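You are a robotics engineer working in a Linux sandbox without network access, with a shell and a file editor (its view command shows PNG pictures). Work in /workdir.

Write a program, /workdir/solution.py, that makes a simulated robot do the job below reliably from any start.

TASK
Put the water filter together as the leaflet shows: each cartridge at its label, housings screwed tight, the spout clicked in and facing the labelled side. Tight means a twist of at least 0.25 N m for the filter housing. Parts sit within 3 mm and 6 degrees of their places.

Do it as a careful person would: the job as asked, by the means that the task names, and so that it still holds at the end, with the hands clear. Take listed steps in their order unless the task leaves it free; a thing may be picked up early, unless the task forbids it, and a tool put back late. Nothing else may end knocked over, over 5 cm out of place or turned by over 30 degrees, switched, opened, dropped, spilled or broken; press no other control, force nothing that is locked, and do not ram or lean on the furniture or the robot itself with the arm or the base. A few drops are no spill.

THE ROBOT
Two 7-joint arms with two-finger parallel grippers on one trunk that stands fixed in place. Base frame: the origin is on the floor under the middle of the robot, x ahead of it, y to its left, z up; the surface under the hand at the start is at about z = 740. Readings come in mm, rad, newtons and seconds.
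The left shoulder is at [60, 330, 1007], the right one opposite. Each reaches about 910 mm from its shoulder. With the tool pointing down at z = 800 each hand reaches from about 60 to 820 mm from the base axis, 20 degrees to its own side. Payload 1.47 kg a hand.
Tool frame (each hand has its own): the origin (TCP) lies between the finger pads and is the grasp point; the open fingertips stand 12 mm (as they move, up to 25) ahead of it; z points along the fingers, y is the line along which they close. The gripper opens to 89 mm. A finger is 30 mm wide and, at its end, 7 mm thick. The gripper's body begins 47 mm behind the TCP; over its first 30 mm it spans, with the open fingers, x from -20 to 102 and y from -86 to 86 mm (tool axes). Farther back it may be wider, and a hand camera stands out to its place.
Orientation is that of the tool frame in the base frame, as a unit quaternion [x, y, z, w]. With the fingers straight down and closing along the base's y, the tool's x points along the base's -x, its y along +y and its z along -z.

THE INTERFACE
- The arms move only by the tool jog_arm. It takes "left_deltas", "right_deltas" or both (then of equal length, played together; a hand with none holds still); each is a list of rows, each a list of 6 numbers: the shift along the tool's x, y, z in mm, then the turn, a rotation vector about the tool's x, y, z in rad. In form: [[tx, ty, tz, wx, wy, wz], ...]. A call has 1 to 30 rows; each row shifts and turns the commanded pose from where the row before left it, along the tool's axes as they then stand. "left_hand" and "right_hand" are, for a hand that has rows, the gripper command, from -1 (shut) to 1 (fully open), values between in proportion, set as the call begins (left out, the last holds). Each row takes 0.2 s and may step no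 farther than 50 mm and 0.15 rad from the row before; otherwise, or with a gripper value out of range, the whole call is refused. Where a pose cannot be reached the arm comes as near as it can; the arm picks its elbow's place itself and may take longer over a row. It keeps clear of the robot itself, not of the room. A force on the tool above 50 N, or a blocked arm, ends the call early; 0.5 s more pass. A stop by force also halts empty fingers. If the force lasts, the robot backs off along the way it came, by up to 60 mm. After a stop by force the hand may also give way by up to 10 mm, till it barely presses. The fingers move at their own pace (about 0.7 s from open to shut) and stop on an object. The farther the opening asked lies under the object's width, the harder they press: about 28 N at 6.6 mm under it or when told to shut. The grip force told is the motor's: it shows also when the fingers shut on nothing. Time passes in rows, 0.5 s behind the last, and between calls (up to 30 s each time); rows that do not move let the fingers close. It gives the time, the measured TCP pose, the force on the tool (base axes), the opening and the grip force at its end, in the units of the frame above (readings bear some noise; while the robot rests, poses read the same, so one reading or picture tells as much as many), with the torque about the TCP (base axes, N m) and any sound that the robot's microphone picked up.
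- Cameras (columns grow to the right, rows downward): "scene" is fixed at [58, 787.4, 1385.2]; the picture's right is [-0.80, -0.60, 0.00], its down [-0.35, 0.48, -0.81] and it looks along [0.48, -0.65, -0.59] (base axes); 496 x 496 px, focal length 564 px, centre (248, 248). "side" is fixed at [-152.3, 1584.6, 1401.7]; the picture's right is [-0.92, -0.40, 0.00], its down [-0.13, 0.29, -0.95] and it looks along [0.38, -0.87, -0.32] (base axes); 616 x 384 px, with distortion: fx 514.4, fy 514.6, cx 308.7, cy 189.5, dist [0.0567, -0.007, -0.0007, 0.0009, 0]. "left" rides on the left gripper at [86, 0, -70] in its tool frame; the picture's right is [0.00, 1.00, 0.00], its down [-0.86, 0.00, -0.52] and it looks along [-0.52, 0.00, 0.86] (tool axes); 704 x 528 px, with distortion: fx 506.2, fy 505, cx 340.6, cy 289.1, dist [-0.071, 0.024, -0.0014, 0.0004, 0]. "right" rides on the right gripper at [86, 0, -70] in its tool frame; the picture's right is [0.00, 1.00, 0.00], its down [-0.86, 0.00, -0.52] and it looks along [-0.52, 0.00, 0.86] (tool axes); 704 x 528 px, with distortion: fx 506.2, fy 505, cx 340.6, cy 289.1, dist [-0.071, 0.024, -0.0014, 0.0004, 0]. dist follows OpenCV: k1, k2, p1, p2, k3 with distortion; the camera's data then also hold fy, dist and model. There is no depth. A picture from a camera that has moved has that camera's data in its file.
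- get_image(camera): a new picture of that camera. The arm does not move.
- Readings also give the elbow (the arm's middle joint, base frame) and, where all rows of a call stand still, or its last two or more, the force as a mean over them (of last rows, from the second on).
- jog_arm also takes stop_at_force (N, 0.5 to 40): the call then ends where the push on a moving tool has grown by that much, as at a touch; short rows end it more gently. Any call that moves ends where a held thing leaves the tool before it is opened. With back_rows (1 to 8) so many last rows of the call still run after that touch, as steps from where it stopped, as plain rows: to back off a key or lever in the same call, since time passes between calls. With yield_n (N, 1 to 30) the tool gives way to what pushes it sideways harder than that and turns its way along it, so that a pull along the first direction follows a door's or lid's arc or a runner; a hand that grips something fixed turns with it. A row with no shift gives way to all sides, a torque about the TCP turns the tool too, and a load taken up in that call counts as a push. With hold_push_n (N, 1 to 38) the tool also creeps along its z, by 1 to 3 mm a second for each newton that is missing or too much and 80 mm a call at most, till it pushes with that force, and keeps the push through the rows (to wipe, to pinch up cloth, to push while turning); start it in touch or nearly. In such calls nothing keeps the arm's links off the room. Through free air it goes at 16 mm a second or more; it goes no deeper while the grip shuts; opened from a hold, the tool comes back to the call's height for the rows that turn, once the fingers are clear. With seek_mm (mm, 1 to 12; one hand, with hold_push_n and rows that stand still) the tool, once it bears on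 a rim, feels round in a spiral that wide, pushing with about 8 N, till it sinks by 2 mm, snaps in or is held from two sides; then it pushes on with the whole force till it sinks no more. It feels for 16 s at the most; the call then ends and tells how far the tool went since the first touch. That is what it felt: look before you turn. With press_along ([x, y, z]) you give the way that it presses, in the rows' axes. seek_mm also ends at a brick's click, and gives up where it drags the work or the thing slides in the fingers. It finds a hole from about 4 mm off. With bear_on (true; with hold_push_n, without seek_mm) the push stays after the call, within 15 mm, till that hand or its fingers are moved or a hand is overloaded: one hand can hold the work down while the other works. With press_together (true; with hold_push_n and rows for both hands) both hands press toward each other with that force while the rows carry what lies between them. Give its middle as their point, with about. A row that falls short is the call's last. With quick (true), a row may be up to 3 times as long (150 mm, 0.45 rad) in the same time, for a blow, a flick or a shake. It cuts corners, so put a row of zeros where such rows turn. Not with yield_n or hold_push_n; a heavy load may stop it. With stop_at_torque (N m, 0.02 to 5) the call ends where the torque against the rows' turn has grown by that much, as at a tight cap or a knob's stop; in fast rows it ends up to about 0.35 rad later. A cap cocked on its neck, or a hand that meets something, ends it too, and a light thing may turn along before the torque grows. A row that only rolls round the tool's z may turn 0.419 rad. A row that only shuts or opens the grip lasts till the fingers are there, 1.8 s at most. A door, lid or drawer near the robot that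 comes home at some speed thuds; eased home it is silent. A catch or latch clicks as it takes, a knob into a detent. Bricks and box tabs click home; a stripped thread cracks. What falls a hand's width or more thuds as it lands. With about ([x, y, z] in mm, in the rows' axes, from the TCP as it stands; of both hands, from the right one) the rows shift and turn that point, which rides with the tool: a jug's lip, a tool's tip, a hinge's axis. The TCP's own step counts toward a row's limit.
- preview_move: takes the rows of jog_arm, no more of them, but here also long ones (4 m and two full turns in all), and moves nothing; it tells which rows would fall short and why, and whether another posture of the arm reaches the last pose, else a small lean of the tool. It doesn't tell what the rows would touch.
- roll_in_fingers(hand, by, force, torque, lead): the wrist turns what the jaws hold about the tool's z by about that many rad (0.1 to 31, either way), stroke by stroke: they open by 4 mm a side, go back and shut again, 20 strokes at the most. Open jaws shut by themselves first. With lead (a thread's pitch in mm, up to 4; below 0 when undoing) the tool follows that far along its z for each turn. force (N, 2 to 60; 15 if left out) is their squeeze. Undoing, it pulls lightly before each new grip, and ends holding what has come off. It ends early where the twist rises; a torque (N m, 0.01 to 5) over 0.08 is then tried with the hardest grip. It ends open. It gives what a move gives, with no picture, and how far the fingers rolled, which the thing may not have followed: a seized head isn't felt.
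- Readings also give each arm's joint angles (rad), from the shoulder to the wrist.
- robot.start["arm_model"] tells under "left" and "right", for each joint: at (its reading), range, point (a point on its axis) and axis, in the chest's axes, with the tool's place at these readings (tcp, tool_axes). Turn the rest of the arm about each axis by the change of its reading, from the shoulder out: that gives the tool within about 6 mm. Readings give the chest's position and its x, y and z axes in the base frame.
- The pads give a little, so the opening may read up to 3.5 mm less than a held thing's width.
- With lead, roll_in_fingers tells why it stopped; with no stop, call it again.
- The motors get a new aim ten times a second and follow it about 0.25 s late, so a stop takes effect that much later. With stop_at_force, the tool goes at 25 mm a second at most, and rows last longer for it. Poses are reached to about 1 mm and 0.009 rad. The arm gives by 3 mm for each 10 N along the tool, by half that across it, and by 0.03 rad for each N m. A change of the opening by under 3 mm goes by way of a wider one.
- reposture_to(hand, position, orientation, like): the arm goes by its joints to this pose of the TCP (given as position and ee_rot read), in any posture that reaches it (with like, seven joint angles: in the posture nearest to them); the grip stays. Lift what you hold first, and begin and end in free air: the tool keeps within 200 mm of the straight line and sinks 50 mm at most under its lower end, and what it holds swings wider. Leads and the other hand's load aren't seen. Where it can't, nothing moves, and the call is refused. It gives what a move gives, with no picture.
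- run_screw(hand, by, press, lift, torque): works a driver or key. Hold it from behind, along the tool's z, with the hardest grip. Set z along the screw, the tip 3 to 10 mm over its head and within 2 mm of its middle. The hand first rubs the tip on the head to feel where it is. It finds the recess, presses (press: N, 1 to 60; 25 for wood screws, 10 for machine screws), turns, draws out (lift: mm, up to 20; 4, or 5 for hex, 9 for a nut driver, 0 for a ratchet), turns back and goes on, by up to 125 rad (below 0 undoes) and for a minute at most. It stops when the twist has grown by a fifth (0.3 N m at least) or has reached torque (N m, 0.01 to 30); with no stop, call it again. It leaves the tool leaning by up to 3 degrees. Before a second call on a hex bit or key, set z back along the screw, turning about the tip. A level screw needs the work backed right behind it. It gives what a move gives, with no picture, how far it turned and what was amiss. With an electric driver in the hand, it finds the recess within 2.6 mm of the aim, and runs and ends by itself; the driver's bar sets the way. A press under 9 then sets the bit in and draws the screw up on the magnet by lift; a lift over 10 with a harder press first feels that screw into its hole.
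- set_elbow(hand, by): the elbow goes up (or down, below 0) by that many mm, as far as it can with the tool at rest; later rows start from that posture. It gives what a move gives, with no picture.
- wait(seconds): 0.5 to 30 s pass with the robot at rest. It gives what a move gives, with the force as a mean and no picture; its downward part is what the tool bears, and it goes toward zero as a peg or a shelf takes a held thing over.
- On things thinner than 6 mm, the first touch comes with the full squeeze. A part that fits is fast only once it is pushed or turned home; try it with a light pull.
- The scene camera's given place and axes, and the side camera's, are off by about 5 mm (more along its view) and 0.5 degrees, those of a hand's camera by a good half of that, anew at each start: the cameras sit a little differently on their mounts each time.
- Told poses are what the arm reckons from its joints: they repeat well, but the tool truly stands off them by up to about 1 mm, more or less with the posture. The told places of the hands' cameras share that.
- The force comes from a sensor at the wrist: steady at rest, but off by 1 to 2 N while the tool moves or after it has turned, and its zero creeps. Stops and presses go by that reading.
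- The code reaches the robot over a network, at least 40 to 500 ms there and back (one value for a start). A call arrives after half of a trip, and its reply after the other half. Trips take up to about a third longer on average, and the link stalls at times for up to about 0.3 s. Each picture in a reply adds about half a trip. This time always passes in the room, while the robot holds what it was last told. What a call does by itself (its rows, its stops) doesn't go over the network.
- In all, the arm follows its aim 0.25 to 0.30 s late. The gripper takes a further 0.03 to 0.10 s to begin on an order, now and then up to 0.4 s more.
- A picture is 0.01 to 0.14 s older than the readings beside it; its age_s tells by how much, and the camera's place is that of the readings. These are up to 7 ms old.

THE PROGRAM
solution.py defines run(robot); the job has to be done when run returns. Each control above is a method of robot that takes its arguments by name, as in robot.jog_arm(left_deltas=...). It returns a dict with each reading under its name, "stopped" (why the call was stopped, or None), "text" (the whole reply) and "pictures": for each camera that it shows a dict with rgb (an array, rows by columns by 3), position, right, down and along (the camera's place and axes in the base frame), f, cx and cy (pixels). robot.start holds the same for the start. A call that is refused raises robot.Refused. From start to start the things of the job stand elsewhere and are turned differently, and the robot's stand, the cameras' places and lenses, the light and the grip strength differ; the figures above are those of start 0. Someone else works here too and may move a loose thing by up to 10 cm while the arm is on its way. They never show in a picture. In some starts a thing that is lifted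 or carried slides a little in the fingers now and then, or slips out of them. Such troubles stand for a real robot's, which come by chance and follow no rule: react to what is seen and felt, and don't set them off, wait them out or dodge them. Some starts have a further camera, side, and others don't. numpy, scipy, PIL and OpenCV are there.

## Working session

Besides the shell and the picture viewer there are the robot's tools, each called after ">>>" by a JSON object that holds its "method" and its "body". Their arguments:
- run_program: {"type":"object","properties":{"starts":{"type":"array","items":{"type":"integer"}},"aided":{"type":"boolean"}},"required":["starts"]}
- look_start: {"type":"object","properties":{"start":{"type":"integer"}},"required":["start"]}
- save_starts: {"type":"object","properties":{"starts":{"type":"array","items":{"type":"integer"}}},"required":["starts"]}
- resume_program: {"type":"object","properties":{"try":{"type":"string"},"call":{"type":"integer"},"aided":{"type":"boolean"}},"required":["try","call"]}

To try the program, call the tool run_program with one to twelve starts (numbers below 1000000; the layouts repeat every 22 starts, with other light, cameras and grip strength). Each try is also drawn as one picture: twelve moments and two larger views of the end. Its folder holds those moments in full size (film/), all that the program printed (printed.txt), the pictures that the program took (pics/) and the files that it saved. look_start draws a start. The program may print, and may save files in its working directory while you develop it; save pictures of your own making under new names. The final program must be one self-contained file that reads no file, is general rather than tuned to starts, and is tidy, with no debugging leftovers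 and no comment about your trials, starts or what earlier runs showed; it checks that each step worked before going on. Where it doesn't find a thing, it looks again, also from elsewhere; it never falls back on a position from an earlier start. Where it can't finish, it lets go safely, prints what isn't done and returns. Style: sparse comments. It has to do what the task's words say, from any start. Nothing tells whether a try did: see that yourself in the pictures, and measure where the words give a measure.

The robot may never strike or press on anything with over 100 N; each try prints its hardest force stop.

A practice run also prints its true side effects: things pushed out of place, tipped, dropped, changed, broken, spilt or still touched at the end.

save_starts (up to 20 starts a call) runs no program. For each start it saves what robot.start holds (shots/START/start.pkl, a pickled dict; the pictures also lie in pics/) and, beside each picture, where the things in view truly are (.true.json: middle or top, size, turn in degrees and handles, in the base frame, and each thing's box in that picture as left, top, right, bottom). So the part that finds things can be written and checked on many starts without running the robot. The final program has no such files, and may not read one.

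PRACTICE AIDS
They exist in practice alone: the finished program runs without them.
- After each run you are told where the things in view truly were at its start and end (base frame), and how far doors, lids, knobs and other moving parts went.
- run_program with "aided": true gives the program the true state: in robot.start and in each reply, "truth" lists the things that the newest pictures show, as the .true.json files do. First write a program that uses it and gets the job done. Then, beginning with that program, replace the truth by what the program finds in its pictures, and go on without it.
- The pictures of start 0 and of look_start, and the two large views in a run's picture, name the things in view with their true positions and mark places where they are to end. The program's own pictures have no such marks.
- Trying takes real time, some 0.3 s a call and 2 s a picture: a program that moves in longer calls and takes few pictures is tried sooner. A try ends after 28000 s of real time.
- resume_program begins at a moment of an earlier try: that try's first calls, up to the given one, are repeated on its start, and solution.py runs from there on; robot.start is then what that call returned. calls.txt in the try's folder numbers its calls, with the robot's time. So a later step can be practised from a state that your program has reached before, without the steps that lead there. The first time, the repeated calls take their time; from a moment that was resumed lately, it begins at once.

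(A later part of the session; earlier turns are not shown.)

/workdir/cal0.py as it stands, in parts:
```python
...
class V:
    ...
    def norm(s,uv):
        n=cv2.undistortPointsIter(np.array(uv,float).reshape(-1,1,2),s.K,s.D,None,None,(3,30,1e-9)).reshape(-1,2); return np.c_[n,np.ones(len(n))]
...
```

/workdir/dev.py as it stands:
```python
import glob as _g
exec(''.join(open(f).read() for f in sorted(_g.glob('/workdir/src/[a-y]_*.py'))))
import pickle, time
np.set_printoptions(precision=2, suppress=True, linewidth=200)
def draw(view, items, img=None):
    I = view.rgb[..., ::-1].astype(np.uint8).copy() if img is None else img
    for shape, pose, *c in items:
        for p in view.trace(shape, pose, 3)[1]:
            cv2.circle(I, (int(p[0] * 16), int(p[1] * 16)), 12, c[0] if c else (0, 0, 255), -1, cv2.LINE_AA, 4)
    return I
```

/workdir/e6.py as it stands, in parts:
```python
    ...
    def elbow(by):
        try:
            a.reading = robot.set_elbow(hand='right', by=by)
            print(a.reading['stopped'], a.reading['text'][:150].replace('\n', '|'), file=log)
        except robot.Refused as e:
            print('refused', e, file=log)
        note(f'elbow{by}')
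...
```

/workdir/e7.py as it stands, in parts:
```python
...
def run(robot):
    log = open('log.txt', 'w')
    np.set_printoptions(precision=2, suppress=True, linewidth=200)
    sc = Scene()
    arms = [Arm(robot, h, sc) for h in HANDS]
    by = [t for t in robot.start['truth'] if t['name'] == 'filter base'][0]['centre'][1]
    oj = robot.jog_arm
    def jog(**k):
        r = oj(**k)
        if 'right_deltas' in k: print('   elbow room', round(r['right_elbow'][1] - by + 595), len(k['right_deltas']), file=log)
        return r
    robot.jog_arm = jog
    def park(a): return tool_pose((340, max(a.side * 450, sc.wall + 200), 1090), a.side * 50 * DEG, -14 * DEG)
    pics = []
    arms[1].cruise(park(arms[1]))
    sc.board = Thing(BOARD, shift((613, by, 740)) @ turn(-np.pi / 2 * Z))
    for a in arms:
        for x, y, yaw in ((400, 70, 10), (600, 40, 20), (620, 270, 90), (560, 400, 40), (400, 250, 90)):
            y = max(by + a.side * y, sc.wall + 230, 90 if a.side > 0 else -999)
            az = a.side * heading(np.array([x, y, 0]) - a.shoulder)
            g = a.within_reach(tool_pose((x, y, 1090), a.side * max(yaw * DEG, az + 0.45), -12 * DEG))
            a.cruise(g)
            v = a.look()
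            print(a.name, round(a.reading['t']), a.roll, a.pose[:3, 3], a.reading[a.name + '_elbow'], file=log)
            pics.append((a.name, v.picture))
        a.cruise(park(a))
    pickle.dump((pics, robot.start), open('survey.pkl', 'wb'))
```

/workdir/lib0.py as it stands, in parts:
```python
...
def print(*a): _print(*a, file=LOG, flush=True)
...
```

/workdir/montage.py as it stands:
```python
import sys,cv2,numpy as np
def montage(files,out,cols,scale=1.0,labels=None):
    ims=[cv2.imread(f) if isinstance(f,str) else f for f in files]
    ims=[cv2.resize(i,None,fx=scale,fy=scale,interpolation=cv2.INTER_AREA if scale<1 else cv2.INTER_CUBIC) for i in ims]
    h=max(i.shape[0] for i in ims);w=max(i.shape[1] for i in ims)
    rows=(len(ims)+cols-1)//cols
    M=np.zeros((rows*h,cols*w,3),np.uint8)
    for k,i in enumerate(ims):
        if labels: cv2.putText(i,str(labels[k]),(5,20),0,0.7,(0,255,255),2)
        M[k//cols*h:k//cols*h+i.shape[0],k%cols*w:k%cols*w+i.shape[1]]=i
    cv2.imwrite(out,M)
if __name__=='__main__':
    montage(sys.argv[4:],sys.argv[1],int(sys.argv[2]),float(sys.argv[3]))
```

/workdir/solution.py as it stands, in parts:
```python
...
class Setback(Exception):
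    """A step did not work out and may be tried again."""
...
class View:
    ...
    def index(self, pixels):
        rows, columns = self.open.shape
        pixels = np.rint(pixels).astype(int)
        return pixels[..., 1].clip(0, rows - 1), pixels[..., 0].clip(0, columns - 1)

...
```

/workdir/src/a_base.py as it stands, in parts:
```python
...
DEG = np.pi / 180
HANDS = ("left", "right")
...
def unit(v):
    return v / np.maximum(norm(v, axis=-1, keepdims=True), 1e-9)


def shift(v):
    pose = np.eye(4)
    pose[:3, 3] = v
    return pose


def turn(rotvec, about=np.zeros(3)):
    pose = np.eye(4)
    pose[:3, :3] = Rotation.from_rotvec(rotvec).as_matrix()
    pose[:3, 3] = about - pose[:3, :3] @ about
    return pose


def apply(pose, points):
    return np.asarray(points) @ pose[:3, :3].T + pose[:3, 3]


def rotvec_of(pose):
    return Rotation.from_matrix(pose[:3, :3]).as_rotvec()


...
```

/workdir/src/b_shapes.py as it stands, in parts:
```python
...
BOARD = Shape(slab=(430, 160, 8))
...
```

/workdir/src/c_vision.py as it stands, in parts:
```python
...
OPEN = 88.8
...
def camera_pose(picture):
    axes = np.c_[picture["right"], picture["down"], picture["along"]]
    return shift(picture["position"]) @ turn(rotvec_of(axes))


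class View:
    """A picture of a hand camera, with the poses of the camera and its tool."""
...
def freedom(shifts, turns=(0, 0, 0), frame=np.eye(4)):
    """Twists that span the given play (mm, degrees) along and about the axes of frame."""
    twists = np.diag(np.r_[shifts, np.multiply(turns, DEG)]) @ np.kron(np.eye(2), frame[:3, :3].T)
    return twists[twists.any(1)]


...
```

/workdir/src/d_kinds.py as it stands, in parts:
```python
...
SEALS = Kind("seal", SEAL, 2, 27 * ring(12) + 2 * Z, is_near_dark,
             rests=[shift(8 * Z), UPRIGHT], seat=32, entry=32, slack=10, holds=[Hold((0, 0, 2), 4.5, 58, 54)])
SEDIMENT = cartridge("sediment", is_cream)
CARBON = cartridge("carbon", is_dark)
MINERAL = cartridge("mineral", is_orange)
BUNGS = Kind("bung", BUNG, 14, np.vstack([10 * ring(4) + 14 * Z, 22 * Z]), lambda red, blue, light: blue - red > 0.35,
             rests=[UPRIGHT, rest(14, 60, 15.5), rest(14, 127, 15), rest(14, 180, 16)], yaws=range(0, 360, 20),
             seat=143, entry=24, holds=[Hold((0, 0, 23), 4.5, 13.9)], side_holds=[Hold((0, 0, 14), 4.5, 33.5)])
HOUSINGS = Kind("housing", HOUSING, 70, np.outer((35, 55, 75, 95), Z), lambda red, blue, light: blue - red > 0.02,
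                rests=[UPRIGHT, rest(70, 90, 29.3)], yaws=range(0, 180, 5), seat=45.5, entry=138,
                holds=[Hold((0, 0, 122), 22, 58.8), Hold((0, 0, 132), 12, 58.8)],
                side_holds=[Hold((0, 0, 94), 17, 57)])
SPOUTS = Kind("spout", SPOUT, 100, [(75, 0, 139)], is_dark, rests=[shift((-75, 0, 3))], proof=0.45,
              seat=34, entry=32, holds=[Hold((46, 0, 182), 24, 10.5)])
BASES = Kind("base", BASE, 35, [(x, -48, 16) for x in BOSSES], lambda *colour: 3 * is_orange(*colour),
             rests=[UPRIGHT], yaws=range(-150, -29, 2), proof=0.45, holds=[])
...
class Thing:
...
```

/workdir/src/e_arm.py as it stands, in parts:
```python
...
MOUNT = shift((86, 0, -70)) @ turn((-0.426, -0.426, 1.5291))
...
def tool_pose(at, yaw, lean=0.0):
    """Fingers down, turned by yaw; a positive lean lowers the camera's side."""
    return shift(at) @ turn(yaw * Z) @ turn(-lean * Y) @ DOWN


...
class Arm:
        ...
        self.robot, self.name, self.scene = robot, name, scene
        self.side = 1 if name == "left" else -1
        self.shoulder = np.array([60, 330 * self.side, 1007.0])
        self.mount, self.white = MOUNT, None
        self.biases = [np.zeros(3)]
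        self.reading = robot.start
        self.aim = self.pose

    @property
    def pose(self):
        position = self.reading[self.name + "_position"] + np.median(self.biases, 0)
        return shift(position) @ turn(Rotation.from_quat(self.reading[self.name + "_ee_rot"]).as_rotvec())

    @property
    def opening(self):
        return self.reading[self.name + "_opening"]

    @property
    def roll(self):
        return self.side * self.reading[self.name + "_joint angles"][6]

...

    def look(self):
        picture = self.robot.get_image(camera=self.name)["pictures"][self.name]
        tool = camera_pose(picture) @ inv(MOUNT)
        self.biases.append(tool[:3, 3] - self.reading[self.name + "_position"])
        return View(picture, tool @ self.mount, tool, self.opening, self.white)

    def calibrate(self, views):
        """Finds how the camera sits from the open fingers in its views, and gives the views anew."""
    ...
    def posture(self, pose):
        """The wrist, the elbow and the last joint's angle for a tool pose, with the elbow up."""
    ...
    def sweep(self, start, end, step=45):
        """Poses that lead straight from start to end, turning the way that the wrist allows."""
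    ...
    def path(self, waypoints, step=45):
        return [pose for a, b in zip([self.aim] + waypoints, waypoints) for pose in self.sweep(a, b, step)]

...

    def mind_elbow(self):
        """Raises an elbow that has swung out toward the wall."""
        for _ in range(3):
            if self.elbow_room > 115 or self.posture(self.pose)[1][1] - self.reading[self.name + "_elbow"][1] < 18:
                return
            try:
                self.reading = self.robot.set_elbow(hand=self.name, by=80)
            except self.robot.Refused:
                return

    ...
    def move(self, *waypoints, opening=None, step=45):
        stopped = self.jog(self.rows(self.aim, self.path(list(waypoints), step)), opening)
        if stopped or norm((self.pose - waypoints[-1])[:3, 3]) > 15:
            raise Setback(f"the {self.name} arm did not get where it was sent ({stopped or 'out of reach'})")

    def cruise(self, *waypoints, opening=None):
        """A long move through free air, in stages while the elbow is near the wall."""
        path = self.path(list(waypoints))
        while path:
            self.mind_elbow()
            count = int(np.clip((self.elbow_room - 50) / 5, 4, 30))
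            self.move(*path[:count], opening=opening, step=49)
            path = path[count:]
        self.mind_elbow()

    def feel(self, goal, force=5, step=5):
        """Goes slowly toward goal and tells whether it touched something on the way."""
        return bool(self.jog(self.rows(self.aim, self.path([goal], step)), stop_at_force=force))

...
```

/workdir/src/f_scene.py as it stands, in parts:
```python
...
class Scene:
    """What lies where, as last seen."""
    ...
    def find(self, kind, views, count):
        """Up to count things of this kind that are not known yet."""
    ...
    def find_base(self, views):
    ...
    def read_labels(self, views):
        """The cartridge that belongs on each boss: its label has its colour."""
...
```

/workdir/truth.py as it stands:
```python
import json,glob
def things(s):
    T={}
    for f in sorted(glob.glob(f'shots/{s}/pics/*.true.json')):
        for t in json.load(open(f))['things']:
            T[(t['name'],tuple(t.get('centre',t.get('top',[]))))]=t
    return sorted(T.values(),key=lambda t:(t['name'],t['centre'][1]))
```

>>> {"method": "run_program", "body": {"starts": [21,20,1], "aided": true}}

```text
start 21: the program crashed; ended at 4 s after 4 calls; force stops 0; side effects: none; picture: runs/009_start21/film.png
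truly, at the start (base frame, mm): housing seal middle [718.0, 265.0, 758.0], turned -90.0 degrees; sediment cartridge middle [587.0, 497.0, 800.0], turned -32.0 degrees; cartridge bung middle [595.0, 592.0, 763.0], turned 115.0 degrees; housing seal middle [718.0, 165.0, 758.0], turned -90.0 degrees; carbon cartridge middle [527.0, 681.0, 792.0], turned 60.0 degrees; cartridge bung middle [360.0, 266.0, 755.0], turned 55.0 degrees; housing seal middle [718.0, 65.0, 758.0], turned -90.0 degrees; mineral cartridge middle [374.0, 411.0, 760.0], turned -92.0 degrees; cartridge bung middle [527.0, 526.0, 763.0], turned -180.0 degrees; filter housing middle [536.0, -93.0, 820.0], turned -91.0 degrees; filter housing middle [618.0, -177.0, 820.0], turned -110.0 degrees; filter housing middle [643.0, -65.0, 820.0], turned -90.0 degrees; filter spout middle [710.0, -148.0, 852.0], turned -160.0 degrees; filter base middle [593.0, 165.0, 783.0], turned -90.0 degrees; prep board middle [613.0, 165.0, 757.0], turned -90.0 degrees
truly, at the end (base frame, mm): housing seal middle [718.0, 265.0, 758.0], turned -90.0 degrees; sediment cartridge middle [587.0, 497.0, 800.0], turned -32.0 degrees; cartridge bung middle [595.0, 592.0, 763.0], turned 115.0 degrees; housing seal middle [718.0, 165.0, 758.0], turned -90.0 degrees; carbon cartridge middle [527.0, 681.0, 792.0], turned 60.0 degrees; cartridge bung middle [360.0, 266.0, 755.0], turned 55.0 degrees; housing seal middle [718.0, 65.0, 758.0], turned -90.0 degrees; mineral cartridge middle [374.0, 411.0, 760.0], turned -92.0 degrees; cartridge bung middle [527.0, 526.0, 763.0], turned -180.0 degrees; filter housing middle [536.0, -93.0, 820.0], turned -91.0 degrees; filter housing middle [618.0, -177.0, 820.0], turned -110.0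 degrees; filter housing middle [643.0, -65.0, 820.0], turned -90.0 degrees; filter spout middle [710.0, -148.0, 852.0], turned -160.0 degrees; filter base middle [593.0, 165.0, 783.0], turned -90.0 degrees; prep board middle [613.0, 165.0, 757.0], turned -90.0 degrees
Traceback (most recent call last):
  File "solution.py", line 883, in run
    arms[1].cruise(park(arms[1]))
    ~~~~~~~~~~~~~~^^^^^^^^^^^^^^^
  File "solution.py", line 719, in cruise
    self.move(*path[:count], opening=opening, step=49)
    ~~~~~~~~~^^^^^^^^^^^^^^^^^^^^^^^^^^^^^^^^^^^^^^^^^
  File "solution.py", line 711, in move
    raise Setback(f"the {self.name} arm did not get where it was sent ({stopped or 'out of reach'})")
<run_path>.Setback: the right arm did not get where it was sent (stopped in row 4 (right hand): the arm was blocked (forearm on something outside); the commanded pose is now the measured one)

start 20: the program ran to its end; ended at 44 s after 34 calls; force stops 0; side effects: none; picture: runs/009_start20/film.png
truly, at the start (base frame, mm): housing seal middle [718.0, 215.0, 758.0], turned -90.0 degrees; sediment cartridge middle [364.0, 414.0, 792.0], turned -129.0 degrees; cartridge bung middle [553.0, 527.0, 763.0], turned 155.0 degrees; housing seal middle [718.0, 115.0, 758.0], turned -90.0 degrees; carbon cartridge middle [443.0, 604.0, 792.0], turned 87.0 degrees; cartridge bung middle [571.0, 439.0, 763.0], turned -18.0 degrees; housing seal middle [718.0, 15.0, 758.0], turned -90.0 degrees; mineral cartridge middle [397.0, 322.0, 792.0], turned -73.0 degrees; cartridge bung middle [627.0, 649.0, 755.0], turned 13.0 degrees; filter housing middle [463.0, -82.0, 820.0], turned 156.0 degrees; filter housing middle [621.0, -213.0, 820.0], turned 38.0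 degrees; filter housing middle [643.0, -115.0, 820.0], turned -90.0 degrees; filter spout middle [710.0, -198.0, 852.0], turned -160.0 degrees; filter base middle [593.0, 115.0, 783.0], turned -90.0 degrees; prep board middle [613.0, 115.0, 757.0], turned -90.0 degrees
truly, at the end (base frame, mm): housing seal middle [718.0, 215.0, 758.0], turned -90.0 degrees; sediment cartridge middle [364.0, 414.0, 792.0], turned -129.0 degrees; cartridge bung middle [553.0, 527.0, 763.0], turned 155.0 degrees; housing seal middle [718.0, 115.0, 758.0], turned -90.0 degrees; carbon cartridge middle [443.0, 604.0, 792.0], turned 87.0 degrees; cartridge bung middle [571.0, 439.0, 763.0], turned -18.0 degrees; housing seal middle [718.0, 15.0, 758.0], turned -90.0 degrees; mineral cartridge middle [397.0, 322.0, 792.0], turned -73.0 degrees; cartridge bung middle [627.0, 649.0, 755.0], turned 13.0 degrees; filter housing middle [463.0, -82.0, 820.0], turned 156.0 degrees; filter housing middle [621.0, -213.0, 820.0], turned 38.0 degrees; filter housing middle [643.0, -115.0, 820.0], turned -90.0 degrees; filter spout middle [710.0, -198.0, 852.0], turned -160.0 degrees

start 1: the program ran to its end; ended at 42 s after 34 calls; force stops 0; side effects: none; picture: runs/009_start1/film.png
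truly, at the start (base frame, mm): housing seal middle [718.0, 165.0, 758.0], turned -90.0 degrees; sediment cartridge middle [341.0, 369.0, 792.0], turned 127.0 degrees; cartridge bung middle [501.0, 1.0, 763.0], turned 98.0 degrees; housing seal middle [718.0, 65.0, 758.0], turned -90.0 degrees; carbon cartridge middle [348.0, 483.0, 792.0], turned 168.0 degrees; cartridge bung middle [642.0, 535.0, 755.0], turned 130.0 degrees; housing seal middle [718.0, -35.0, 758.0], turned -90.0 degrees; mineral cartridge middle [298.0, 150.0, 792.0], turned -135.0 degrees; cartridge bung middle [629.0, 377.0, 763.0], turned 82.0 degrees; filter housing middle [373.0, -217.0, 770.0], turned -89.0 degrees; filter housing middle [581.0, -296.0, 820.0], turned -170.0 degrees; filter housing middle [601.0, -173.0, 820.0], turned -15.0 degrees; filter spout middle [710.0, -248.0, 852.0], turned -160.0 degrees; filter base middle [593.0, 65.0, 783.0], turned -90.0 degrees; prep board middle [613.0, 65.0, 757.0], turned -90.0 degrees
truly, at the end (base frame, mm): housing seal middle [718.0, 165.0, 758.0], turned -90.0 degrees; sediment cartridge middle [341.0, 369.0, 792.0], turned 127.0 degrees; cartridge bung middle [501.0, 1.0, 763.0], turned 98.0 degrees; housing seal middle [718.0, 65.0, 758.0], turned -90.0 degrees; carbon cartridge middle [348.0, 483.0, 792.0], turned 168.0 degrees; cartridge bung middle [642.0, 535.0, 755.0], turned 130.0 degrees; housing seal middle [718.0, -35.0, 758.0], turned -90.0 degrees; mineral cartridge middle [298.0, 150.0, 792.0], turned -135.0 degrees; cartridge bung middle [629.0, 377.0, 763.0], turned 82.0 degrees; filter housing middle [373.0, -217.0, 770.0], turned -89.0 degrees; filter housing middle [581.0, -296.0, 820.0], turned -170.0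 degrees; filter housing middle [601.0, -173.0, 820.0], turned -15.0 degrees; filter spout middle [710.0, -248.0, 852.0], turned -160.0 degrees
```

```bash
cd /workdir && cat runs/009_start21/log.txt | tr '\n' ';'; grep -c set_elbow runs/009_start*/calls.txt; grep -h room runs/009_start20/log.txt | tr -d '\n'
```

```text
   elbow room 50 4;runs/009_start1/calls.txt:10
runs/009_start20/calls.txt:10
runs/009_start21/calls.txt:3
   elbow room 61 4   elbow room 63 4   elbow room 224 7   elbow room 262 5   elbow room 191 10   elbow room 164 8   elbow room 134 8   elbow room 95 7
```

```bash
cd /workdir && cat > kin.py <<'E'
from dev import *
data,model=pickle.load(open('runs/008_start7/elbow.pkl','rb'))
def fk(h,q):
    m=model[h]; T=np.eye(4); ax=[]; pts=[]
    J=m['joints'] if 'joints' in m else None
    for j,qq in zip(J,q):
        a=T[:3,:3]@np.array(j['axis']); p=apply(T,j['point']); ax.append(a); pts.append(p)
        T=turn(unit(a)*(qq-j['at']),p)@T
    tool=np.eye(4); tool[:3,3]=m['tcp']; tool[:3,:3]=np.array(m['tool_axes']).T
    C=shift((0,0,1007))
    return C@T@tool,np.array(ax),apply(C,pts)
def follow(h,q,path):
    q=np.array(q,float); out=[]
    for g in path:
        for _ in range(4):
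            T,ax,p=fk(h,q)
            Jm=np.vstack([np.cross(ax,T[:3,3]-p).T/1000,ax.T])
            e=np.r_[(g-T)[:3,3]/1000,rotvec_of(g@inv(T))]
            q+=0.7*Jm.T@np.linalg.solve(Jm@Jm.T+1e-5*np.eye(6),e)
        out.append(q.copy())
    return out
E
cat > tmp/a.py <<'E'
from kin import *
print(model['right'])
class R: start=pickle.load(open('shots/7/start.pkl','rb'))
a=Arm(R,'right',Scene())
for (t0,p0,q0,e0),(t1,p1,q1,e1) in zip(data[2:],data[3:]):
    q=follow('right',q0,a.sweep(p0,p1))[-1]
    print(t1,q,np.array(q1),fk('right',q)[2][3],e1)
for s in (21,3,20,18): print(pickle.load(open(f'shots/{s}/start.pkl','rb'))['right_joint angles'],pickle.load(open(f'shots/{s}/start.pkl','rb'))['left_joint angles'])
E
./py tmp/a.py
```

```text
Traceback (most recent call last):
  File "/workdir/tmp/a.py", line 1, in <module>
    from kin import *
  File "/workdir/kin.py", line 2, in <module>
    data,model=pickle.load(open('runs/008_start7/elbow.pkl','rb'))
                           ~~~~^^^^^^^^^^^^^^^^^^^^^^^^^^^^^^^^^^
FileNotFoundError: [Errno 2] No such file or directory: 'runs/008_start7/elbow.pkl'
```

```bash
cd /workdir && sed -i "s#^data,model=.*#model=pickle.load(open('shots/7/start.pkl','rb'))['arm_model']#" kin.py && cat > tmp/a.py <<'E'
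from kin import *
print(model['right'])
class R: start=pickle.load(open('shots/7/start.pkl','rb'))
a=Arm(R,'right',Scene())
data=[((400,-200,1090,-45,0),[ 0.37,-0.38,-0.,2.07,-0.01,1.46,-1.98]),((500,-200,1090,-90,-14),[0.26,-0.11,-0.08,1.84,0.23,1.38,-1.44]),((400,-280,1050,-45,0),[0.29,-0.47,-0.12,2.24,-0.05,1.36,-2.16]),((400,-280,950,-180,0),[-0.14,-0.43,0.26,2.49,0.13,1.07,0.04]),((400,-280,950,-300,0),[-0.54,-0.51,0.62,2.48,0.33,1.11,1.96])]
P=lambda p: tool_pose(p[:3],p[3]*DEG,p[4]*DEG)
for (p0,q0),(p1,q1) in zip(data,data[1:]):
    q=follow('right',q0,a.sweep(P(p0),P(p1)))[-1]
    print(p1,q,np.array(q1),fk('right',q)[2][3],fk('right',q1)[2][3])
for s in (21,3,20,18): print(pickle.load(open(f'shots/{s}/start.pkl','rb'))['right_joint angles'],pickle.load(open(f'shots/{s}/start.pkl','rb'))['left_joint angles'])
E
./py tmp/a.py
```

```text
{'at': [1.27601, -0.75712, -0.72536, 2.20557, -0.47456, 1.55334, -2.43037], 'range': [[-3.05433, 3.05433], [-2.02458, 2.05949], [-3.05433, 3.05433], [-0.05236, 3.15905], [-3.05433, 3.05433], [-1.65806, 3.10669], [-3.05433, 3.05433]], 'point': [[60.0, -330.0, 0.0], [60.0, -330.0, 0.0], [1.5, -522.6, 213.0], [43.1, -505.4, 239.9], [326.3, -307.5, 303.0], [326.3, -307.5, 303.0], [383.9, -257.9, 206.1]], 'axis': [[0.0, 0.0, 1.0], [-0.9569, 0.2906, 0.0], [-0.1996, -0.6572, 0.7268], [-0.5759, 0.6788, 0.4556], [0.7567, 0.6535, -0.0172], [-0.6536, 0.7568, -0.0014], [0.0011, -0.0008, -1.0]], 'slides': [False, False, False, False, False, False, False], 'tcp': [384.1, -258.0, 56.3], 'tool_axes': [[-1.0, -0.0011, -0.0011], [-0.001, 1.0, -0.0008], [0.0011, -0.0008, -1.0]]}Traceback (most recent call last):
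  File "/workdir/tmp/a.py", line 8, in <module>
    q=follow('right',q0,a.sweep(P(p0),P(p1)))[-1]
      ~~~~~~^^^^^^^^^^^^^^^^^^^^^^^^^^^^^^^^^
  File "/workdir/kin.py", line 16, in follow
    T,ax,p=fk(h,q)
           ~~^^^^^
  File "/workdir/kin.py", line 6, in fk
    for j,qq in zip(J,q):
                ~~~^^^^^
TypeError: 'NoneType' object is not iterable
```

```bash
cd /workdir && python3 - <<'E'
s=open('kin.py').read()
s=s.replace("J=m['joints'] if 'joints' in m else None","J=[dict(at=a,point=p,axis=x) for a,p,x in zip(m['at'],m['point'],m['axis'])]")
open('kin.py','w').write(s)
E
./py tmp/a.py | tail -n +2
```

```text
(500, -200, 1090, -90, -14) [ 0.25 -0.11 -0.08  1.84  0.24  1.38 -1.44] [ 0.26 -0.11 -0.08  1.84  0.23  1.38 -1.44] [  79.33 -329.32 1304.03] [  80.2  -328.98 1303.97]
(400, -280, 1050, -45, 0) [ 0.3  -0.47 -0.12  2.24 -0.06  1.36 -2.16] [ 0.29 -0.47 -0.12  2.24 -0.05  1.36 -2.16] [ -19.41 -360.89 1292.21] [ -20.89 -360.7  1291.81]
(400, -280, 950, -180, 0) [-0.14 -0.43  0.26  2.49  0.12  1.07  0.04] [-0.14 -0.43  0.26  2.49  0.13  1.07  0.04] [ -12.33 -306.38 1294.77] [ -13.46 -306.04 1294.46]
(400, -280, 950, -300, 0) [-0.53 -0.51  0.61  2.48  0.32  1.11  1.97] [-0.54 -0.51  0.62  2.48  0.33  1.11  1.96] [ -15.   -250.97 1284.  ] [ -15.07 -249.48 1283.56]
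[1.021, -0.241, -0.52, 2.073, -0.124, 1.281, -2.592] [1.616, -0.864, -0.819, 2.03, -0.597, 1.751, -2.25]
[0.764, -0.361, -0.147, 2.1, -0.054, 1.4, -2.506] [-1.065, -0.55, 0.901, 2.091, 0.429, 1.428, 2.833]
[1.445, -0.319, -0.852, 1.967, -0.243, 1.393, -2.478] [1.173, -0.49, -0.478, 2.105, -0.22, 1.482, -2.379]
[0.808, -0.286, -0.152, 1.944, -0.044, 1.482, -2.475] [1.457, -0.693, -0.82, 2.11, -0.487, 1.552, -2.367]
```

```bash
cd /workdir && python3 - <<'E'
import re
f='src/e_arm.py'
s=open(f).read()
def cut(s,start,end,new):
    i=s.index(start); j=s.index(end,i); return s[:i]+new+s[j:]
s=cut(s,'    def mind_elbow','    def jog','''    def chain(self, angles):
        """The tool's pose, its Jacobian (in metres) and the elbow at these joint angles."""
        model = self.robot.start["arm_model"][self.name]
        pose, axes, points = shift(self.reading["chest position"]), [], []
        for change, axis, point in zip(angles - model["at"], np.array(model["axis"]), np.array(model["point"])):
            axes.append(pose[:3, :3] @ axis)
            points.append(apply(pose, point))
            pose = pose @ turn(change * axis, point)
        tool = pose @ shift(model["tcp"]) @ turn(rotvec_of(np.transpose(model["tool_axes"])))
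        return tool, np.c_[np.cross(axes, tool[:3, 3] - points) / 1000, axes].T, points[3]

    def follow(self, angles, pose):
        """The joint angles at a pose nearby, reached with the least motion as the arm does it."""
        for _ in range(3):
            tool, jacobian, _ = self.chain(angles)
            error = np.r_[(pose - tool)[:3, 3] / 1000, rotvec_of(pose @ inv(tool))]
            angles = angles + 0.8 * jacobian.T @ np.linalg.solve(jacobian @ jacobian.T + 1e-4 * np.eye(6), error)
        return angles

    def awkwardness(self, angles, path):
        """0 if all along the path the elbow stays up and off the wall, and the shoulder off its stops."""
        worst = 0
        for pose in path:
            angles = self.follow(angles, pose)
            elbow = self.chain(angles)[2]
            worst = max(worst, self.scene.wall + 80 - elbow[1], (norm(elbow - self.posture(pose)[1]) - 150) / 20,
                        (abs(angles[[0, 2, 4]]).max() - 2.8) * 30)
        return worst

    def place_elbow(self, path):
        """Swings the elbow, with the tool at rest, to where it suits the path ahead."""
        options = [(self.awkwardness(self.angles, path) - 2, [])]
        for way in np.outer((1, -1), np.linalg.svd(self.chain(self.angles)[1])[2][-1]) if options[0][0] > 0 else ():
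            swing = [self.angles]
            while len(swing) < 12 and abs(swing[-1]).max() < 3:
                idle = np.linalg.svd(self.chain(swing[-1])[1])[2][-1]
                way = idle * np.sign(idle @ way)
                swing.append(self.follow(swing[-1] + 0.5 * way, self.pose))
                if abs(swing[-1]).max() < 3:
                    options.append((self.awkwardness(swing[-1], [self.pose] + path) + 0.2 * len(swing), swing[1:]))
        awkwardness, swing = min(options, key=lambda option: option[0])
        if awkwardness > 20:
            raise Setback(f"there is no room for the {self.name} elbow")
        for angles in swing:
            self.reading = self.robot.reposture_to(hand=self.name, position=self.reading[self.name + "_position"],
                                                   orientation=self.reading[self.name + "_ee_rot"], like=angles.tolist())
            self.aim = self.pose

''')
s=cut(s,'    def cruise','    def feel','''    def cruise(self, *waypoints, opening=None, then=()):
        """A long move through free air, with the elbow placed for it and for the poses that follow."""
        self.place_elbow(self.path([*waypoints, *then]))
        self.move(*waypoints, opening=opening)

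''')
s=cut(s,'    @property\n    def roll','    def look','''    @property
    def angles(self):
        return np.array(self.reading[self.name + "_joint angles"])

''')
open(f,'w').write(s)
s=open('e7.py').read()
s=s.replace("a.roll","a.angles").replace("    robot.jog_arm = jog\n","""    robot.jog_arm = jog
    orp = robot.reposture_to
    def rp(**k):
        r = orp(**k)
        h = k['hand']
        print('   repost', h, np.array(k['like']), r[h + '_joint angles'], r[h + '_elbow'], r[h + '_position'], r['t'], r['stopped'], file=log)
        return r
    robot.reposture_to = rp
""")
open('e7.py','w').write(s)
E
cat src/[a-f]_*.py e7.py > solution.py
```

```text
(no output)
```

>>> {"method": "run_program", "body": {"starts": [21,13,19], "aided": true}}

```text
start 21: the program ran to its end; ended at 38 s after 28 calls; force stops 0; side effects: none; picture: runs/010_start21/film.png
truly, at the start (base frame, mm): housing seal middle [718.0, 265.0, 758.0], turned -90.0 degrees; sediment cartridge middle [587.0, 497.0, 800.0], turned -32.0 degrees; cartridge bung middle [595.0, 592.0, 763.0], turned 115.0 degrees; housing seal middle [718.0, 165.0, 758.0], turned -90.0 degrees; carbon cartridge middle [527.0, 681.0, 792.0], turned 60.0 degrees; cartridge bung middle [360.0, 266.0, 755.0], turned 55.0 degrees; housing seal middle [718.0, 65.0, 758.0], turned -90.0 degrees; mineral cartridge middle [374.0, 411.0, 760.0], turned -92.0 degrees; cartridge bung middle [527.0, 526.0, 763.0], turned -180.0 degrees; filter housing middle [536.0, -93.0, 820.0], turned -91.0 degrees; filter housing middle [618.0, -177.0, 820.0], turned -110.0 degrees; filter housing middle [643.0, -65.0, 820.0], turned -90.0 degrees; filter spout middle [710.0, -148.0, 852.0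], turned -160.0 degrees; filter base middle [593.0, 165.0, 783.0], turned -90.0 degrees; prep board middle [613.0, 165.0, 757.0], turned -90.0 degrees
truly, at the end (base frame, mm): housing seal middle [718.0, 265.0, 758.0], turned -90.0 degrees; sediment cartridge middle [587.0, 497.0, 800.0], turned -32.0 degrees; cartridge bung middle [595.0, 592.0, 763.0], turned 115.0 degrees; housing seal middle [718.0, 165.0, 758.0], turned -90.0 degrees; carbon cartridge middle [527.0, 681.0, 792.0], turned 60.0 degrees; cartridge bung middle [360.0, 266.0, 755.0], turned 55.0 degrees; housing seal middle [718.0, 65.0, 758.0], turned -90.0 degrees; mineral cartridge middle [374.0, 411.0, 760.0], turned -92.0 degrees; cartridge bung middle [527.0, 526.0, 763.0], turned -180.0 degrees; filter housing middle [536.0, -93.0, 820.0], turned -91.0 degrees; filter housing middle [618.0, -177.0, 820.0], turned -110.0 degrees; filter housing middle [643.0, -65.0, 820.0], turned -90.0 degrees; filter spout middle [710.0, -148.0, 852.0], turned -160.0 degrees

start 13: the program crashed; ended at 0 s after 0 calls; force stops 0; side effects: none; picture: runs/010_start13/film.png
truly, at the start (base frame, mm): housing seal middle [718.0, 115.0, 758.0], turned -90.0 degrees; sediment cartridge middle [526.0, 399.0, 800.0], turned -25.0 degrees; cartridge bung middle [651.0, 355.0, 763.0], turned 72.0 degrees; housing seal middle [718.0, 15.0, 758.0], turned -90.0 degrees; carbon cartridge middle [484.0, 520.0, 792.0], turned 133.0 degrees; cartridge bung middle [708.0, 242.0, 763.0], turned -123.0 degrees; housing seal middle [718.0, -85.0, 758.0], turned -90.0 degrees; mineral cartridge middle [478.0, 230.0, 800.0], turned 135.0 degrees; cartridge bung middle [440.0, 326.0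, 756.0], turned -16.0 degrees; filter housing middle [494.0, -208.0, 820.0], turned -11.0 degrees; filter housing middle [557.0, -364.0, 820.0], turned 79.0 degrees; filter housing middle [618.0, -220.0, 820.0], turned -5.0 degrees; filter spout middle [710.0, -298.0, 852.0], turned -160.0 degrees; filter base middle [593.0, 15.0, 783.0], turned -90.0 degrees; prep board middle [613.0, 15.0, 757.0], turned -90.0 degrees
truly, at the end (base frame, mm): housing seal middle [718.0, 115.0, 758.0], turned -90.0 degrees; sediment cartridge middle [526.0, 399.0, 800.0], turned -25.0 degrees; cartridge bung middle [651.0, 355.0, 763.0], turned 72.0 degrees; housing seal middle [718.0, 15.0, 758.0], turned -90.0 degrees; carbon cartridge middle [484.0, 520.0, 792.0], turned 133.0 degrees; cartridge bung middle [708.0, 242.0, 763.0], turned -123.0 degrees; housing seal middle [718.0, -85.0, 758.0], turned -90.0 degrees; mineral cartridge middle [478.0, 230.0, 800.0], turned 135.0 degrees; cartridge bung middle [440.0, 326.0, 756.0], turned -16.0 degrees; filter housing middle [494.0, -208.0, 820.0], turned -11.0 degrees; filter housing middle [557.0, -364.0, 820.0], turned 79.0 degrees; filter housing middle [618.0, -220.0, 820.0], turned -5.0 degrees; filter spout middle [710.0, -298.0, 852.0], turned -160.0 degrees; filter base middle [593.0, 15.0, 783.0], turned -90.0 degrees; prep board middle [613.0, 15.0, 757.0], turned -90.0 degrees
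Traceback (most recent call last):
  File "solution.py", line 919, in run
    arms[1].cruise(park(arms[1]))
    ~~~~~~~~~~~~~~^^^^^^^^^^^^^^^
  File "solution.py", line 749, in cruise
    self.place_elbow(self.path([*waypoints, *then]))
    ~~~~~~~~~~~~~~~~^^^^^^^^^^^^^^^^^^^^^^^^^^^^^^^^
  File "solution.py", line 718, in place_elbow
    raise Setback(f"there is no room for the {self.name} elbow")
<run_path>.Setback: there is no room for the right elbow

start 19: the program ran to its end; ended at 35 s after 26 calls; force stops 0; side effects: none; picture: runs/010_start19/film.png
truly, at the start (base frame, mm): housing seal middle [718.0, 165.0, 758.0], turned -90.0 degrees; sediment cartridge middle [366.0, 326.0, 760.0], turned -99.0 degrees; cartridge bung middle [463.0, 380.0, 763.0], turned 98.0 degrees; housing seal middle [718.0, 65.0, 758.0], turned -90.0 degrees; carbon cartridge middle [465.0, 464.0, 800.0], turned -30.0 degrees; cartridge bung middle [576.0, 470.0, 763.0], turned 119.0 degrees; housing seal middle [718.0, -35.0, 758.0], turned -90.0 degrees; mineral cartridge middle [495.0, 178.0, 800.0], turned 30.0 degrees; cartridge bung middle [697.0, 440.0, 763.0], turned -34.0 degrees; filter housing middle [527.0, -198.0, 820.0], turned 56.0 degrees; filter housing middle [613.0, -294.0, 820.0], turned 104.0 degrees; filter housing middle [643.0, -165.0, 820.0], turned -90.0 degrees; filter spout middle [710.0, -248.0, 852.0], turned -160.0 degrees; filter base middle [593.0, 65.0, 783.0], turned -90.0 degrees; prep board middle [613.0, 65.0, 757.0], turned -90.0 degrees
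truly, at the end (base frame, mm): housing seal middle [718.0, 165.0, 758.0], turned -90.0 degrees; sediment cartridge middle [366.0, 326.0, 760.0], turned -99.0 degrees; cartridge bung middle [463.0, 380.0, 763.0], turned 98.0 degrees; housing seal middle [718.0, 65.0, 758.0], turned -90.0 degrees; carbon cartridge middle [465.0, 464.0, 800.0], turned -30.0 degrees; cartridge bung middle [576.0, 470.0, 763.0], turned 119.0 degrees; housing seal middle [718.0, -35.0, 758.0], turned -90.0 degrees; mineral cartridge middle [495.0, 178.0, 800.0], turned 30.0 degrees; cartridge bung middle [697.0, 440.0, 763.0], turned -34.0 degrees; filter housing middle [527.0, -198.0, 820.0], turned 56.0 degrees; filter housing middle [613.0, -294.0, 820.0], turned 104.0 degrees; filter housing middle [643.0, -165.0, 820.0], turned -90.0 degrees; filter spout middle [710.0, -248.0, 852.0], turned -160.0 degrees
```

```bash
cd /workdir && cat runs/010_start21/log.txt; grep -c repost runs/010_start*/calls.txt; grep -h room runs/010_start13/log.txt | tr -d '\n'
```

```text
   repost right [ 0.66 -0.21 -0.2   2.07 -0.04  1.27 -2.66] [0.648, -0.211, -0.187, 2.075, -0.04, 1.274, -2.663] [56.8, -344.0, 1303.9] [437.3, -151.2, 1031.4] 1.7 None
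   repost right [ 0.3  -0.21  0.13  2.07  0.03  1.27 -2.72] [0.316, -0.208, 0.115, 2.073, 0.024, 1.276, -2.719] [49.0, -327.0, 1304.2] [437.1, -151.0, 1032.0] 3.0 None
   repost right [-0.07 -0.23  0.46  2.07  0.11  1.28 -2.79] [-0.026, -0.229, 0.422, 2.072, 0.098, 1.279, -2.782] [41.0, -308.0, 1302.9] [437.1, -150.9, 1031.9] 4.2 None
   elbow room 133 8
   repost left [ 1.31 -0.67 -0.71  2.06 -0.41  1.62 -2.45] [1.276, -0.651, -0.696, 2.061, -0.4, 1.606, -2.464] [50.0, 479.0, 1264.0] [393.5, 243.0, 1101.4] 7.8 None
   repost left [ 0.97 -0.53 -0.52  2.07 -0.25  1.55 -2.62] [0.953, -0.531, -0.506, 2.077, -0.248, 1.539, -2.625] [17.9, 433.0, 1283.2] [393.4, 242.7, 1100.9] 9.1 None
left 11 [ 0.96 -0.33 -0.61  1.93 -0.07  1.67 -2.58] [ 399.93  235.23 1090.3 ] [53.8, 390.8, 1297.9]
left 13 [ 0.56  0.6  -0.7   0.94  0.45  1.92 -2.77] [ 599.86  204.5  1088.74] [246.1, 254.0, 1225.9]
left 16 [ 0.33  0.56 -0.98  1.13  0.64  1.76 -2.07] [ 619.04  435.65 1089.74] [245.1, 313.0, 1239.0]
left 19 [-0.02  0.64 -0.88  0.93  0.53  1.95 -2.94] [ 559.23  564.49 1090.54] [261.0, 374.9, 1222.0]
left 22 [ 0.52 -0.52 -0.67  2.06 -0.11  1.52 -1.65] [ 401.21  414.67 1088.34] [-19.8, 412.9, 1282.2]
   elbow room 183 8
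right 26 [ 0.31  0.45  0.73  1.2  -0.1   1.68 -1.97] [ 399.41   95.74 1090.13] [203.1, -247.0, 1255.3]
   elbow room 209 4
right 28 [ 0.37  0.71  0.62  0.75 -0.2   1.85 -1.97] [ 509.5    58.59 1090.24] [258.0, -221.1, 1201.1]
   elbow room 124 10
right 31 [ 0.02  0.44  0.41  1.18  0.03  1.48 -1.19] [ 619.67 -105.23 1090.63] [227.0, -306.1, 1252.1]
   elbow room 97 8
right 34 [-0.21  0.29  0.49  1.34  0.03  1.66 -2.17] [ 559.56 -198.95 1090.61] [192.0, -333.0, 1274.0]
   elbow room 142 8
right 36 [-0.2  -0.38  0.59  2.02  0.41  1.37 -1.27] [ 399.18  -85.21 1088.63] [0.0, -287.9, 1295.9]
   elbow room 122 7
runs/010_start19/calls.txt:3
runs/010_start21/calls.txt:5
```

```bash
cd /workdir && cat > findtest.py <<'E'
import dev
from dev import *
from truth import things
import montage, sys
class R: pass
def load(f):
    d=pickle.load(open(f+'/survey.pkl','rb'))
    s=int(f.split('start')[1])
    pics=d[0] if isinstance(d,tuple) else d
    r=R(); r.start=d[1] if isinstance(d,tuple) else pickle.load(open(f'shots/{s}/start.pkl','rb'))
    sc=Scene(); views=[]
    for h in HANDS:
        a=Arm(r,h,sc)
        views+=a.calibrate([View(p,camera_pose(p),camera_pose(p)@inv(MOUNT),OPEN) for hh,p in pics if hh==h])
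    return s,sc,views
def err(p,T):
    kind=p.kind
    m=p.middle+(p.pose[:3,0]*36 if kind is SPOUTS else 0)
    c=[t for t in T if kind.name.split()[0] in t['name'] and (kind is not HOUSINGS or 'seal' not in t['name'])]
    t=min(c,key=lambda t:norm(t['centre']-m)) if c else None
    return (m-t['centre']).round(1) if t else m
if __name__=='__main__':
  ofit=dev.fit
  for f in sys.argv[1:]:
    s,sc,views=load(f); T=things(s%22)
    def lfit(shape,pose,vs,play,pivot,*a):
        p,sh=ofit(shape,pose,vs,play,pivot,*a)
        if shape is not BOARD:
            each=[ofit(shape,p,[v],freedom((1.5,1.5,0)),pivot,*a)[1] for v in vs]
            e=err(Thing(shape,p,kind),T)
            print('     ',kind.name[:8],'TRUE ' if norm(e)<12 else 'false',e,round(sh,2),np.array([x for x in each if x]))
        return p,sh
    dev.fit=lfit
    t0=time.time(); kind=BASES
    sc.find_base(views[:1])
    print(s,'base',sc.base.foot,sc.base.yaw/DEG,'board',sc.board.foot,[k.name for k in sc.read_labels(views)],round(time.time()-t0,1))
    for kind,n in ((BUNGS,3),(HOUSINGS,3),(MINERAL,1),(CARBON,1),(SPOUTS,1),(SEALS,3),(SEDIMENT,1)):
        t0=time.time()
        f=sc.find(kind,views,n); sc.loose+=f
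        if len(f)!=n or time.time()-t0>4: print('  ',kind.name,len(f),n,round(time.time()-t0,1))
    montage.montage([draw(v,[(t.shape,t.pose) for t in sc.loose+[sc.base,sc.board]]) for v in views],'tmp/m.png',4,0.6)
E
./py findtest.py runs/010_start19 runs/010_start21 runs/009_start20 runs/009_start1
```

```text
      base TRUE  [ 0.3 -2.  -0.4] 0.76 [0.76]
19 base [593.34  63.01 747.56] -90.15974041766304 board [611.73  60.61 740.  ] ['sediment cartridge', 'carbon cartridge', 'mineral cartridge'] 6.5
      bung TRUE  [ 1.  -1.1 -1.1] 0.81 [0.84 0.82 0.72]
      bung TRUE  [ 1.3 -0.5 -1.5] 0.75 [0.76 0.65 0.78 0.88 0.78]
      bung TRUE  [ 1.3 -0.9 -1.1] 0.8 [0.75 0.82 0.78]
      housing TRUE  [-0.5 -0.1 -1.5] 0.66 [0.77 0.81 0.8  0.68 0.73 0.77]
      housing TRUE  [-0.5 -1.  -2. ] 0.68 [0.66 0.68 0.85 0.83 0.95 0.77 0.84]
      housing TRUE  [-1.2 -0.4 -2.3] 0.67 [0.59 0.79 0.79 0.63]
      mineral  TRUE  [ 0.9 -0.9 -0.7] 0.84 [0.92 0.93 1.   0.96 0.66 0.81]
      carbon c TRUE  [ 1.  -0.7 -0.2] 0.88 [0.83 0.99 0.92 0.95]
      spout TRUE  [-2.   0.7 -1. ] 0.5 [0.56 0.37 0.45]
   spout 1 1 20.0
      seal TRUE  [-0.2 -2.5  0.2] 0.96 [0.98 0.95 0.95 0.98]
      seal TRUE  [-0.  -2.2 -0. ] 0.89 [0.99 0.94 0.98 0.95 0.68]
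      seal TRUE  [-0.1 -2.8  0.1] 0.86 [0.95 0.9  1.   0.92]
      sediment false [ 395.3 -588.8   40.5] 0.24 [0.2  0.35]
      sediment false [ 398.1 -132.8   40.5] 0.2 [0.24 0.08 0.26]
      sediment false [32.  -4.8 32.4] 0.25 [0.08 0.38 0.37 0.32]
      sediment false [ 398.8 -630.9   40.4] 0.24 [0.09 0.27 0.27]
      sediment false [ 400.5 -238.9   40.6] 0.22 [0.12 0.31 0.1  0.12]
      sediment false [ 360.2 -256.6   40.3] 0.25 [0.49 0.18 0.42 0.21]
      sediment false [ 399.3 -337.9   40.6] 0.21 [0.08 0.2  0.31]
      sediment TRUE  [ 0.7 -2.7  0.4] 0.59 [0.85 0.71 0.63 0.73]
   sediment cartridge 1 1 9.2
      sediment false [-366.5 -328.5 -706.9] 1.0 [1.   1.   0.99 1.   1.  ]
      sediment false [-364.1 -325.7 -707. ] 0.97 [0.96 0.96 1.   0.92 0.99]
      base TRUE  [-3.7  2.4 -1.4] 0.75 [0.76]
21 base [589.28 167.41 746.64] -89.83931899082368 board [608.6  165.02 740.  ] ['sediment cartridge', 'carbon cartridge', 'mineral cartridge'] 2.9
      bung TRUE  [-2.2 -0.3 -1.7] 0.67 [0.79 0.49 0.9  0.98 0.92]
      bung TRUE  [-2.2 -0.2 -1.5] 0.72 [0.82 0.92 0.63]
      bung TRUE  [ 0.7  0.7 -0.9] 0.53 [0.8  0.99 0.84]
      bung TRUE  [-0.   1.1  0.7] 0.41 [0.39 0.57 0.59]
   bung 2 3 1.9
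      housing TRUE  [ 0.3  0.1 -2.7] 0.73 [0.57 0.85 0.79 0.75 0.74 0.83]
      housing TRUE  [-0.   0.5 -2.3] 0.8 [0.54 0.66 0.84 0.8  0.97 0.83 0.83]
      housing TRUE  [-0.3  0.5 -1.8] 0.73 [0.54 0.81 0.81 0.69]
      mineral  false [ 29.  -15.5  32.4] 0.26 [0.18 0.17 0.44 0.28 0.12]
      mineral  false [-34.8  -3.3  32.4] 0.21 [0.27 0.42 0.14 0.11]
      mineral  TRUE  [-3.  -1.7 -0.1] 0.61 [0.9  0.76 0.7  0.91 0.64]
      carbon c TRUE  [-2.7  0.  -1. ] 0.9 [0.94 0.96 0.95]
      spout TRUE  [-1.1  0.5 -1.6] 0.49 [0.45 0.58 0.42 0.31]
   spout 1 1 16.1
      seal TRUE  [0.5 0.7 0.1] 0.71 [0.63 0.96 0.94 0.91]
      seal TRUE  [ 0.6  0.6 -0.1] 0.79 [0.99 0.99 0.96 0.61 0.75]
      seal TRUE  [-3.3  0.4  0.5] 0.67 [0.93 0.91 1.   0.88]
      sediment TRUE  [-1.4  0.3 -0.4] 0.7 [0.54 0.91 0.86 0.9 ]
      sediment false [-584.6 -497.6 -747.3] 0.99 [1.   1.   0.96 1.   1.  ]
      sediment false [-587.6 -497.1 -745.8] 0.96 [1.   0.95 0.99 0.88 1.  ]
      base TRUE  [-0.1  1.6 -0.8] 0.83 [0.83]
20 base [592.9 116.6 747.2] -90.13364223211454 board [611.6  115.87 740.  ] ['sediment cartridge', 'carbon cartridge', 'mineral cartridge'] 3.9
      bung TRUE  [-0.2  0.9 -1.2] 0.83 [0.86 0.9  0.94 0.85]
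      bung TRUE  [-0.1  0.5 -1.2] 0.86 [0.86 0.79]
      bung TRUE  [-0.2  0.7 -1.2] 0.78 [0.91 0.82 0.85 0.82]
      housing TRUE  [-1.4  1.  -1.3] 0.65 [0.59 0.75 0.65 0.77 0.69]
      housing false [ 29.9 694.4  -9.7] 0.23 [0.19 0.24 0.26]
      housing false [ 50.1 737.1 -50.7] 0.15 [0.21 0.02 0.36]
      housing false [ 96.9 739.  -50.6] 0.13 [0.26 0.08 0.25]
      housing false [ 45.4 686.  -50.7] 0.18 [0.15 0.14 0.27]
      housing false [ 40.7 653.1 -50.8] 0.19 [0.16 0.16 0.14 0.25]
      housing false [ 21.1 750.9 -50.7] 0.19 [0.14 0.21 0.21]
   housing 1 3 8.0
      mineral  TRUE  [0.  0.2 0.8] 0.88 [0.95 0.99 0.98 0.94 0.72]
      carbon c TRUE  [-0.3  1.3 -0.8] 0.94 [1.   0.97 0.93]
      spout TRUE  [-2.6  0.4 -2.1] 0.48 [0.56 0.53 0.51 0.1 ]
   spout 1 1 15.6
      seal TRUE  [-0.7  1.2 -0.4] 0.72 [0.98 0.96 0.96 0.92]
      seal TRUE  [-2.6 -0.8 -0.1] 0.77 [1.   0.97 0.99 0.89 0.66]
      seal TRUE  [-0.7  0.8 -0.5] 0.81 [1.   0.94 1.   0.86]
      sediment TRUE  [-0.6  0.3  0.6] 0.79 [0.82 0.88 0.89]
      sediment false [-367.6 -412.1 -739.1] 0.99 [0.99 1.   0.99 1.   0.99]
      sediment false [-366.2 -413.9 -739.3] 0.96 [0.99 0.97 0.99 0.87 0.99]
      base TRUE  [-3.   0.3 -1.6] 0.77 [0.76]
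1 base [589.96  65.32 746.41] -89.80398391425351 board [611.82  60.25 740.  ] ['sediment cartridge', 'carbon cartridge', 'mineral cartridge'] 1.5
      bung TRUE  [-2.8  0.2 -1.6] 0.73 [0.93 0.92 0.89 0.89]
      bung TRUE  [-1.2 -1.2 -2.2] 0.75 [0.74 0.87 0.91 0.79]
      bung TRUE  [-1.2 -2.6 -1.6] 0.69 [0.82 0.88]
      housing false [17.5 -2.1 40. ] 0.14 [0.16 0.19 0.14 0.17 0.11]
      housing false [51.3 -0.2 40.1] 0.22 [0.17 0.3  0.21 0.47 0.16]
      housing TRUE  [ 0.   0.9 -0.6] 0.67 [0.77 0.79 0.75 0.78 0.78]
      housing false [-44.3   0.6  -0.2] 0.3 [0.25 0.35 0.51 0.25]
      housing false [ 21.4 -13.8  -0.7] 0.18 [0.17 0.26 0.14 0.05 0.2 ]
      housing false [23.6 12.5 -0.7] 0.13 [0.12 0.16 0.13 0.2  0.14]
      housing false [ 21.8 -32.6 -42.6] 0.25 [0.47 0.18 0.19 0.35]
   housing 1 3 4.6
      mineral  TRUE  [-1.9 -0.5 -0.1] 0.67 [0.86 0.65 0.95]
      carbon c TRUE  [-0.  -3.1 -0.6] 0.87 [0.91 0.94 0.97]
      spout TRUE  [-3.3 -2.7 -1. ] 0.48 [0.54 0.4  0.25]
   spout 1 1 19.1
      seal TRUE  [-5.9 -0.4 -0.7] 0.78 [0.98 0.96 0.94 0.99]
      seal TRUE  [-5.9  0.1 -0.7] 0.74 [1.   0.99 0.99 0.59 0.69]
      seal TRUE  [-5.7 -1.1 -0.7] 0.73 [0.95 0.93 0.41 0.9 ]
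      sediment TRUE  [-1.3 -1.4  0.2] 0.71 [0.76 0.74 0.82]
```

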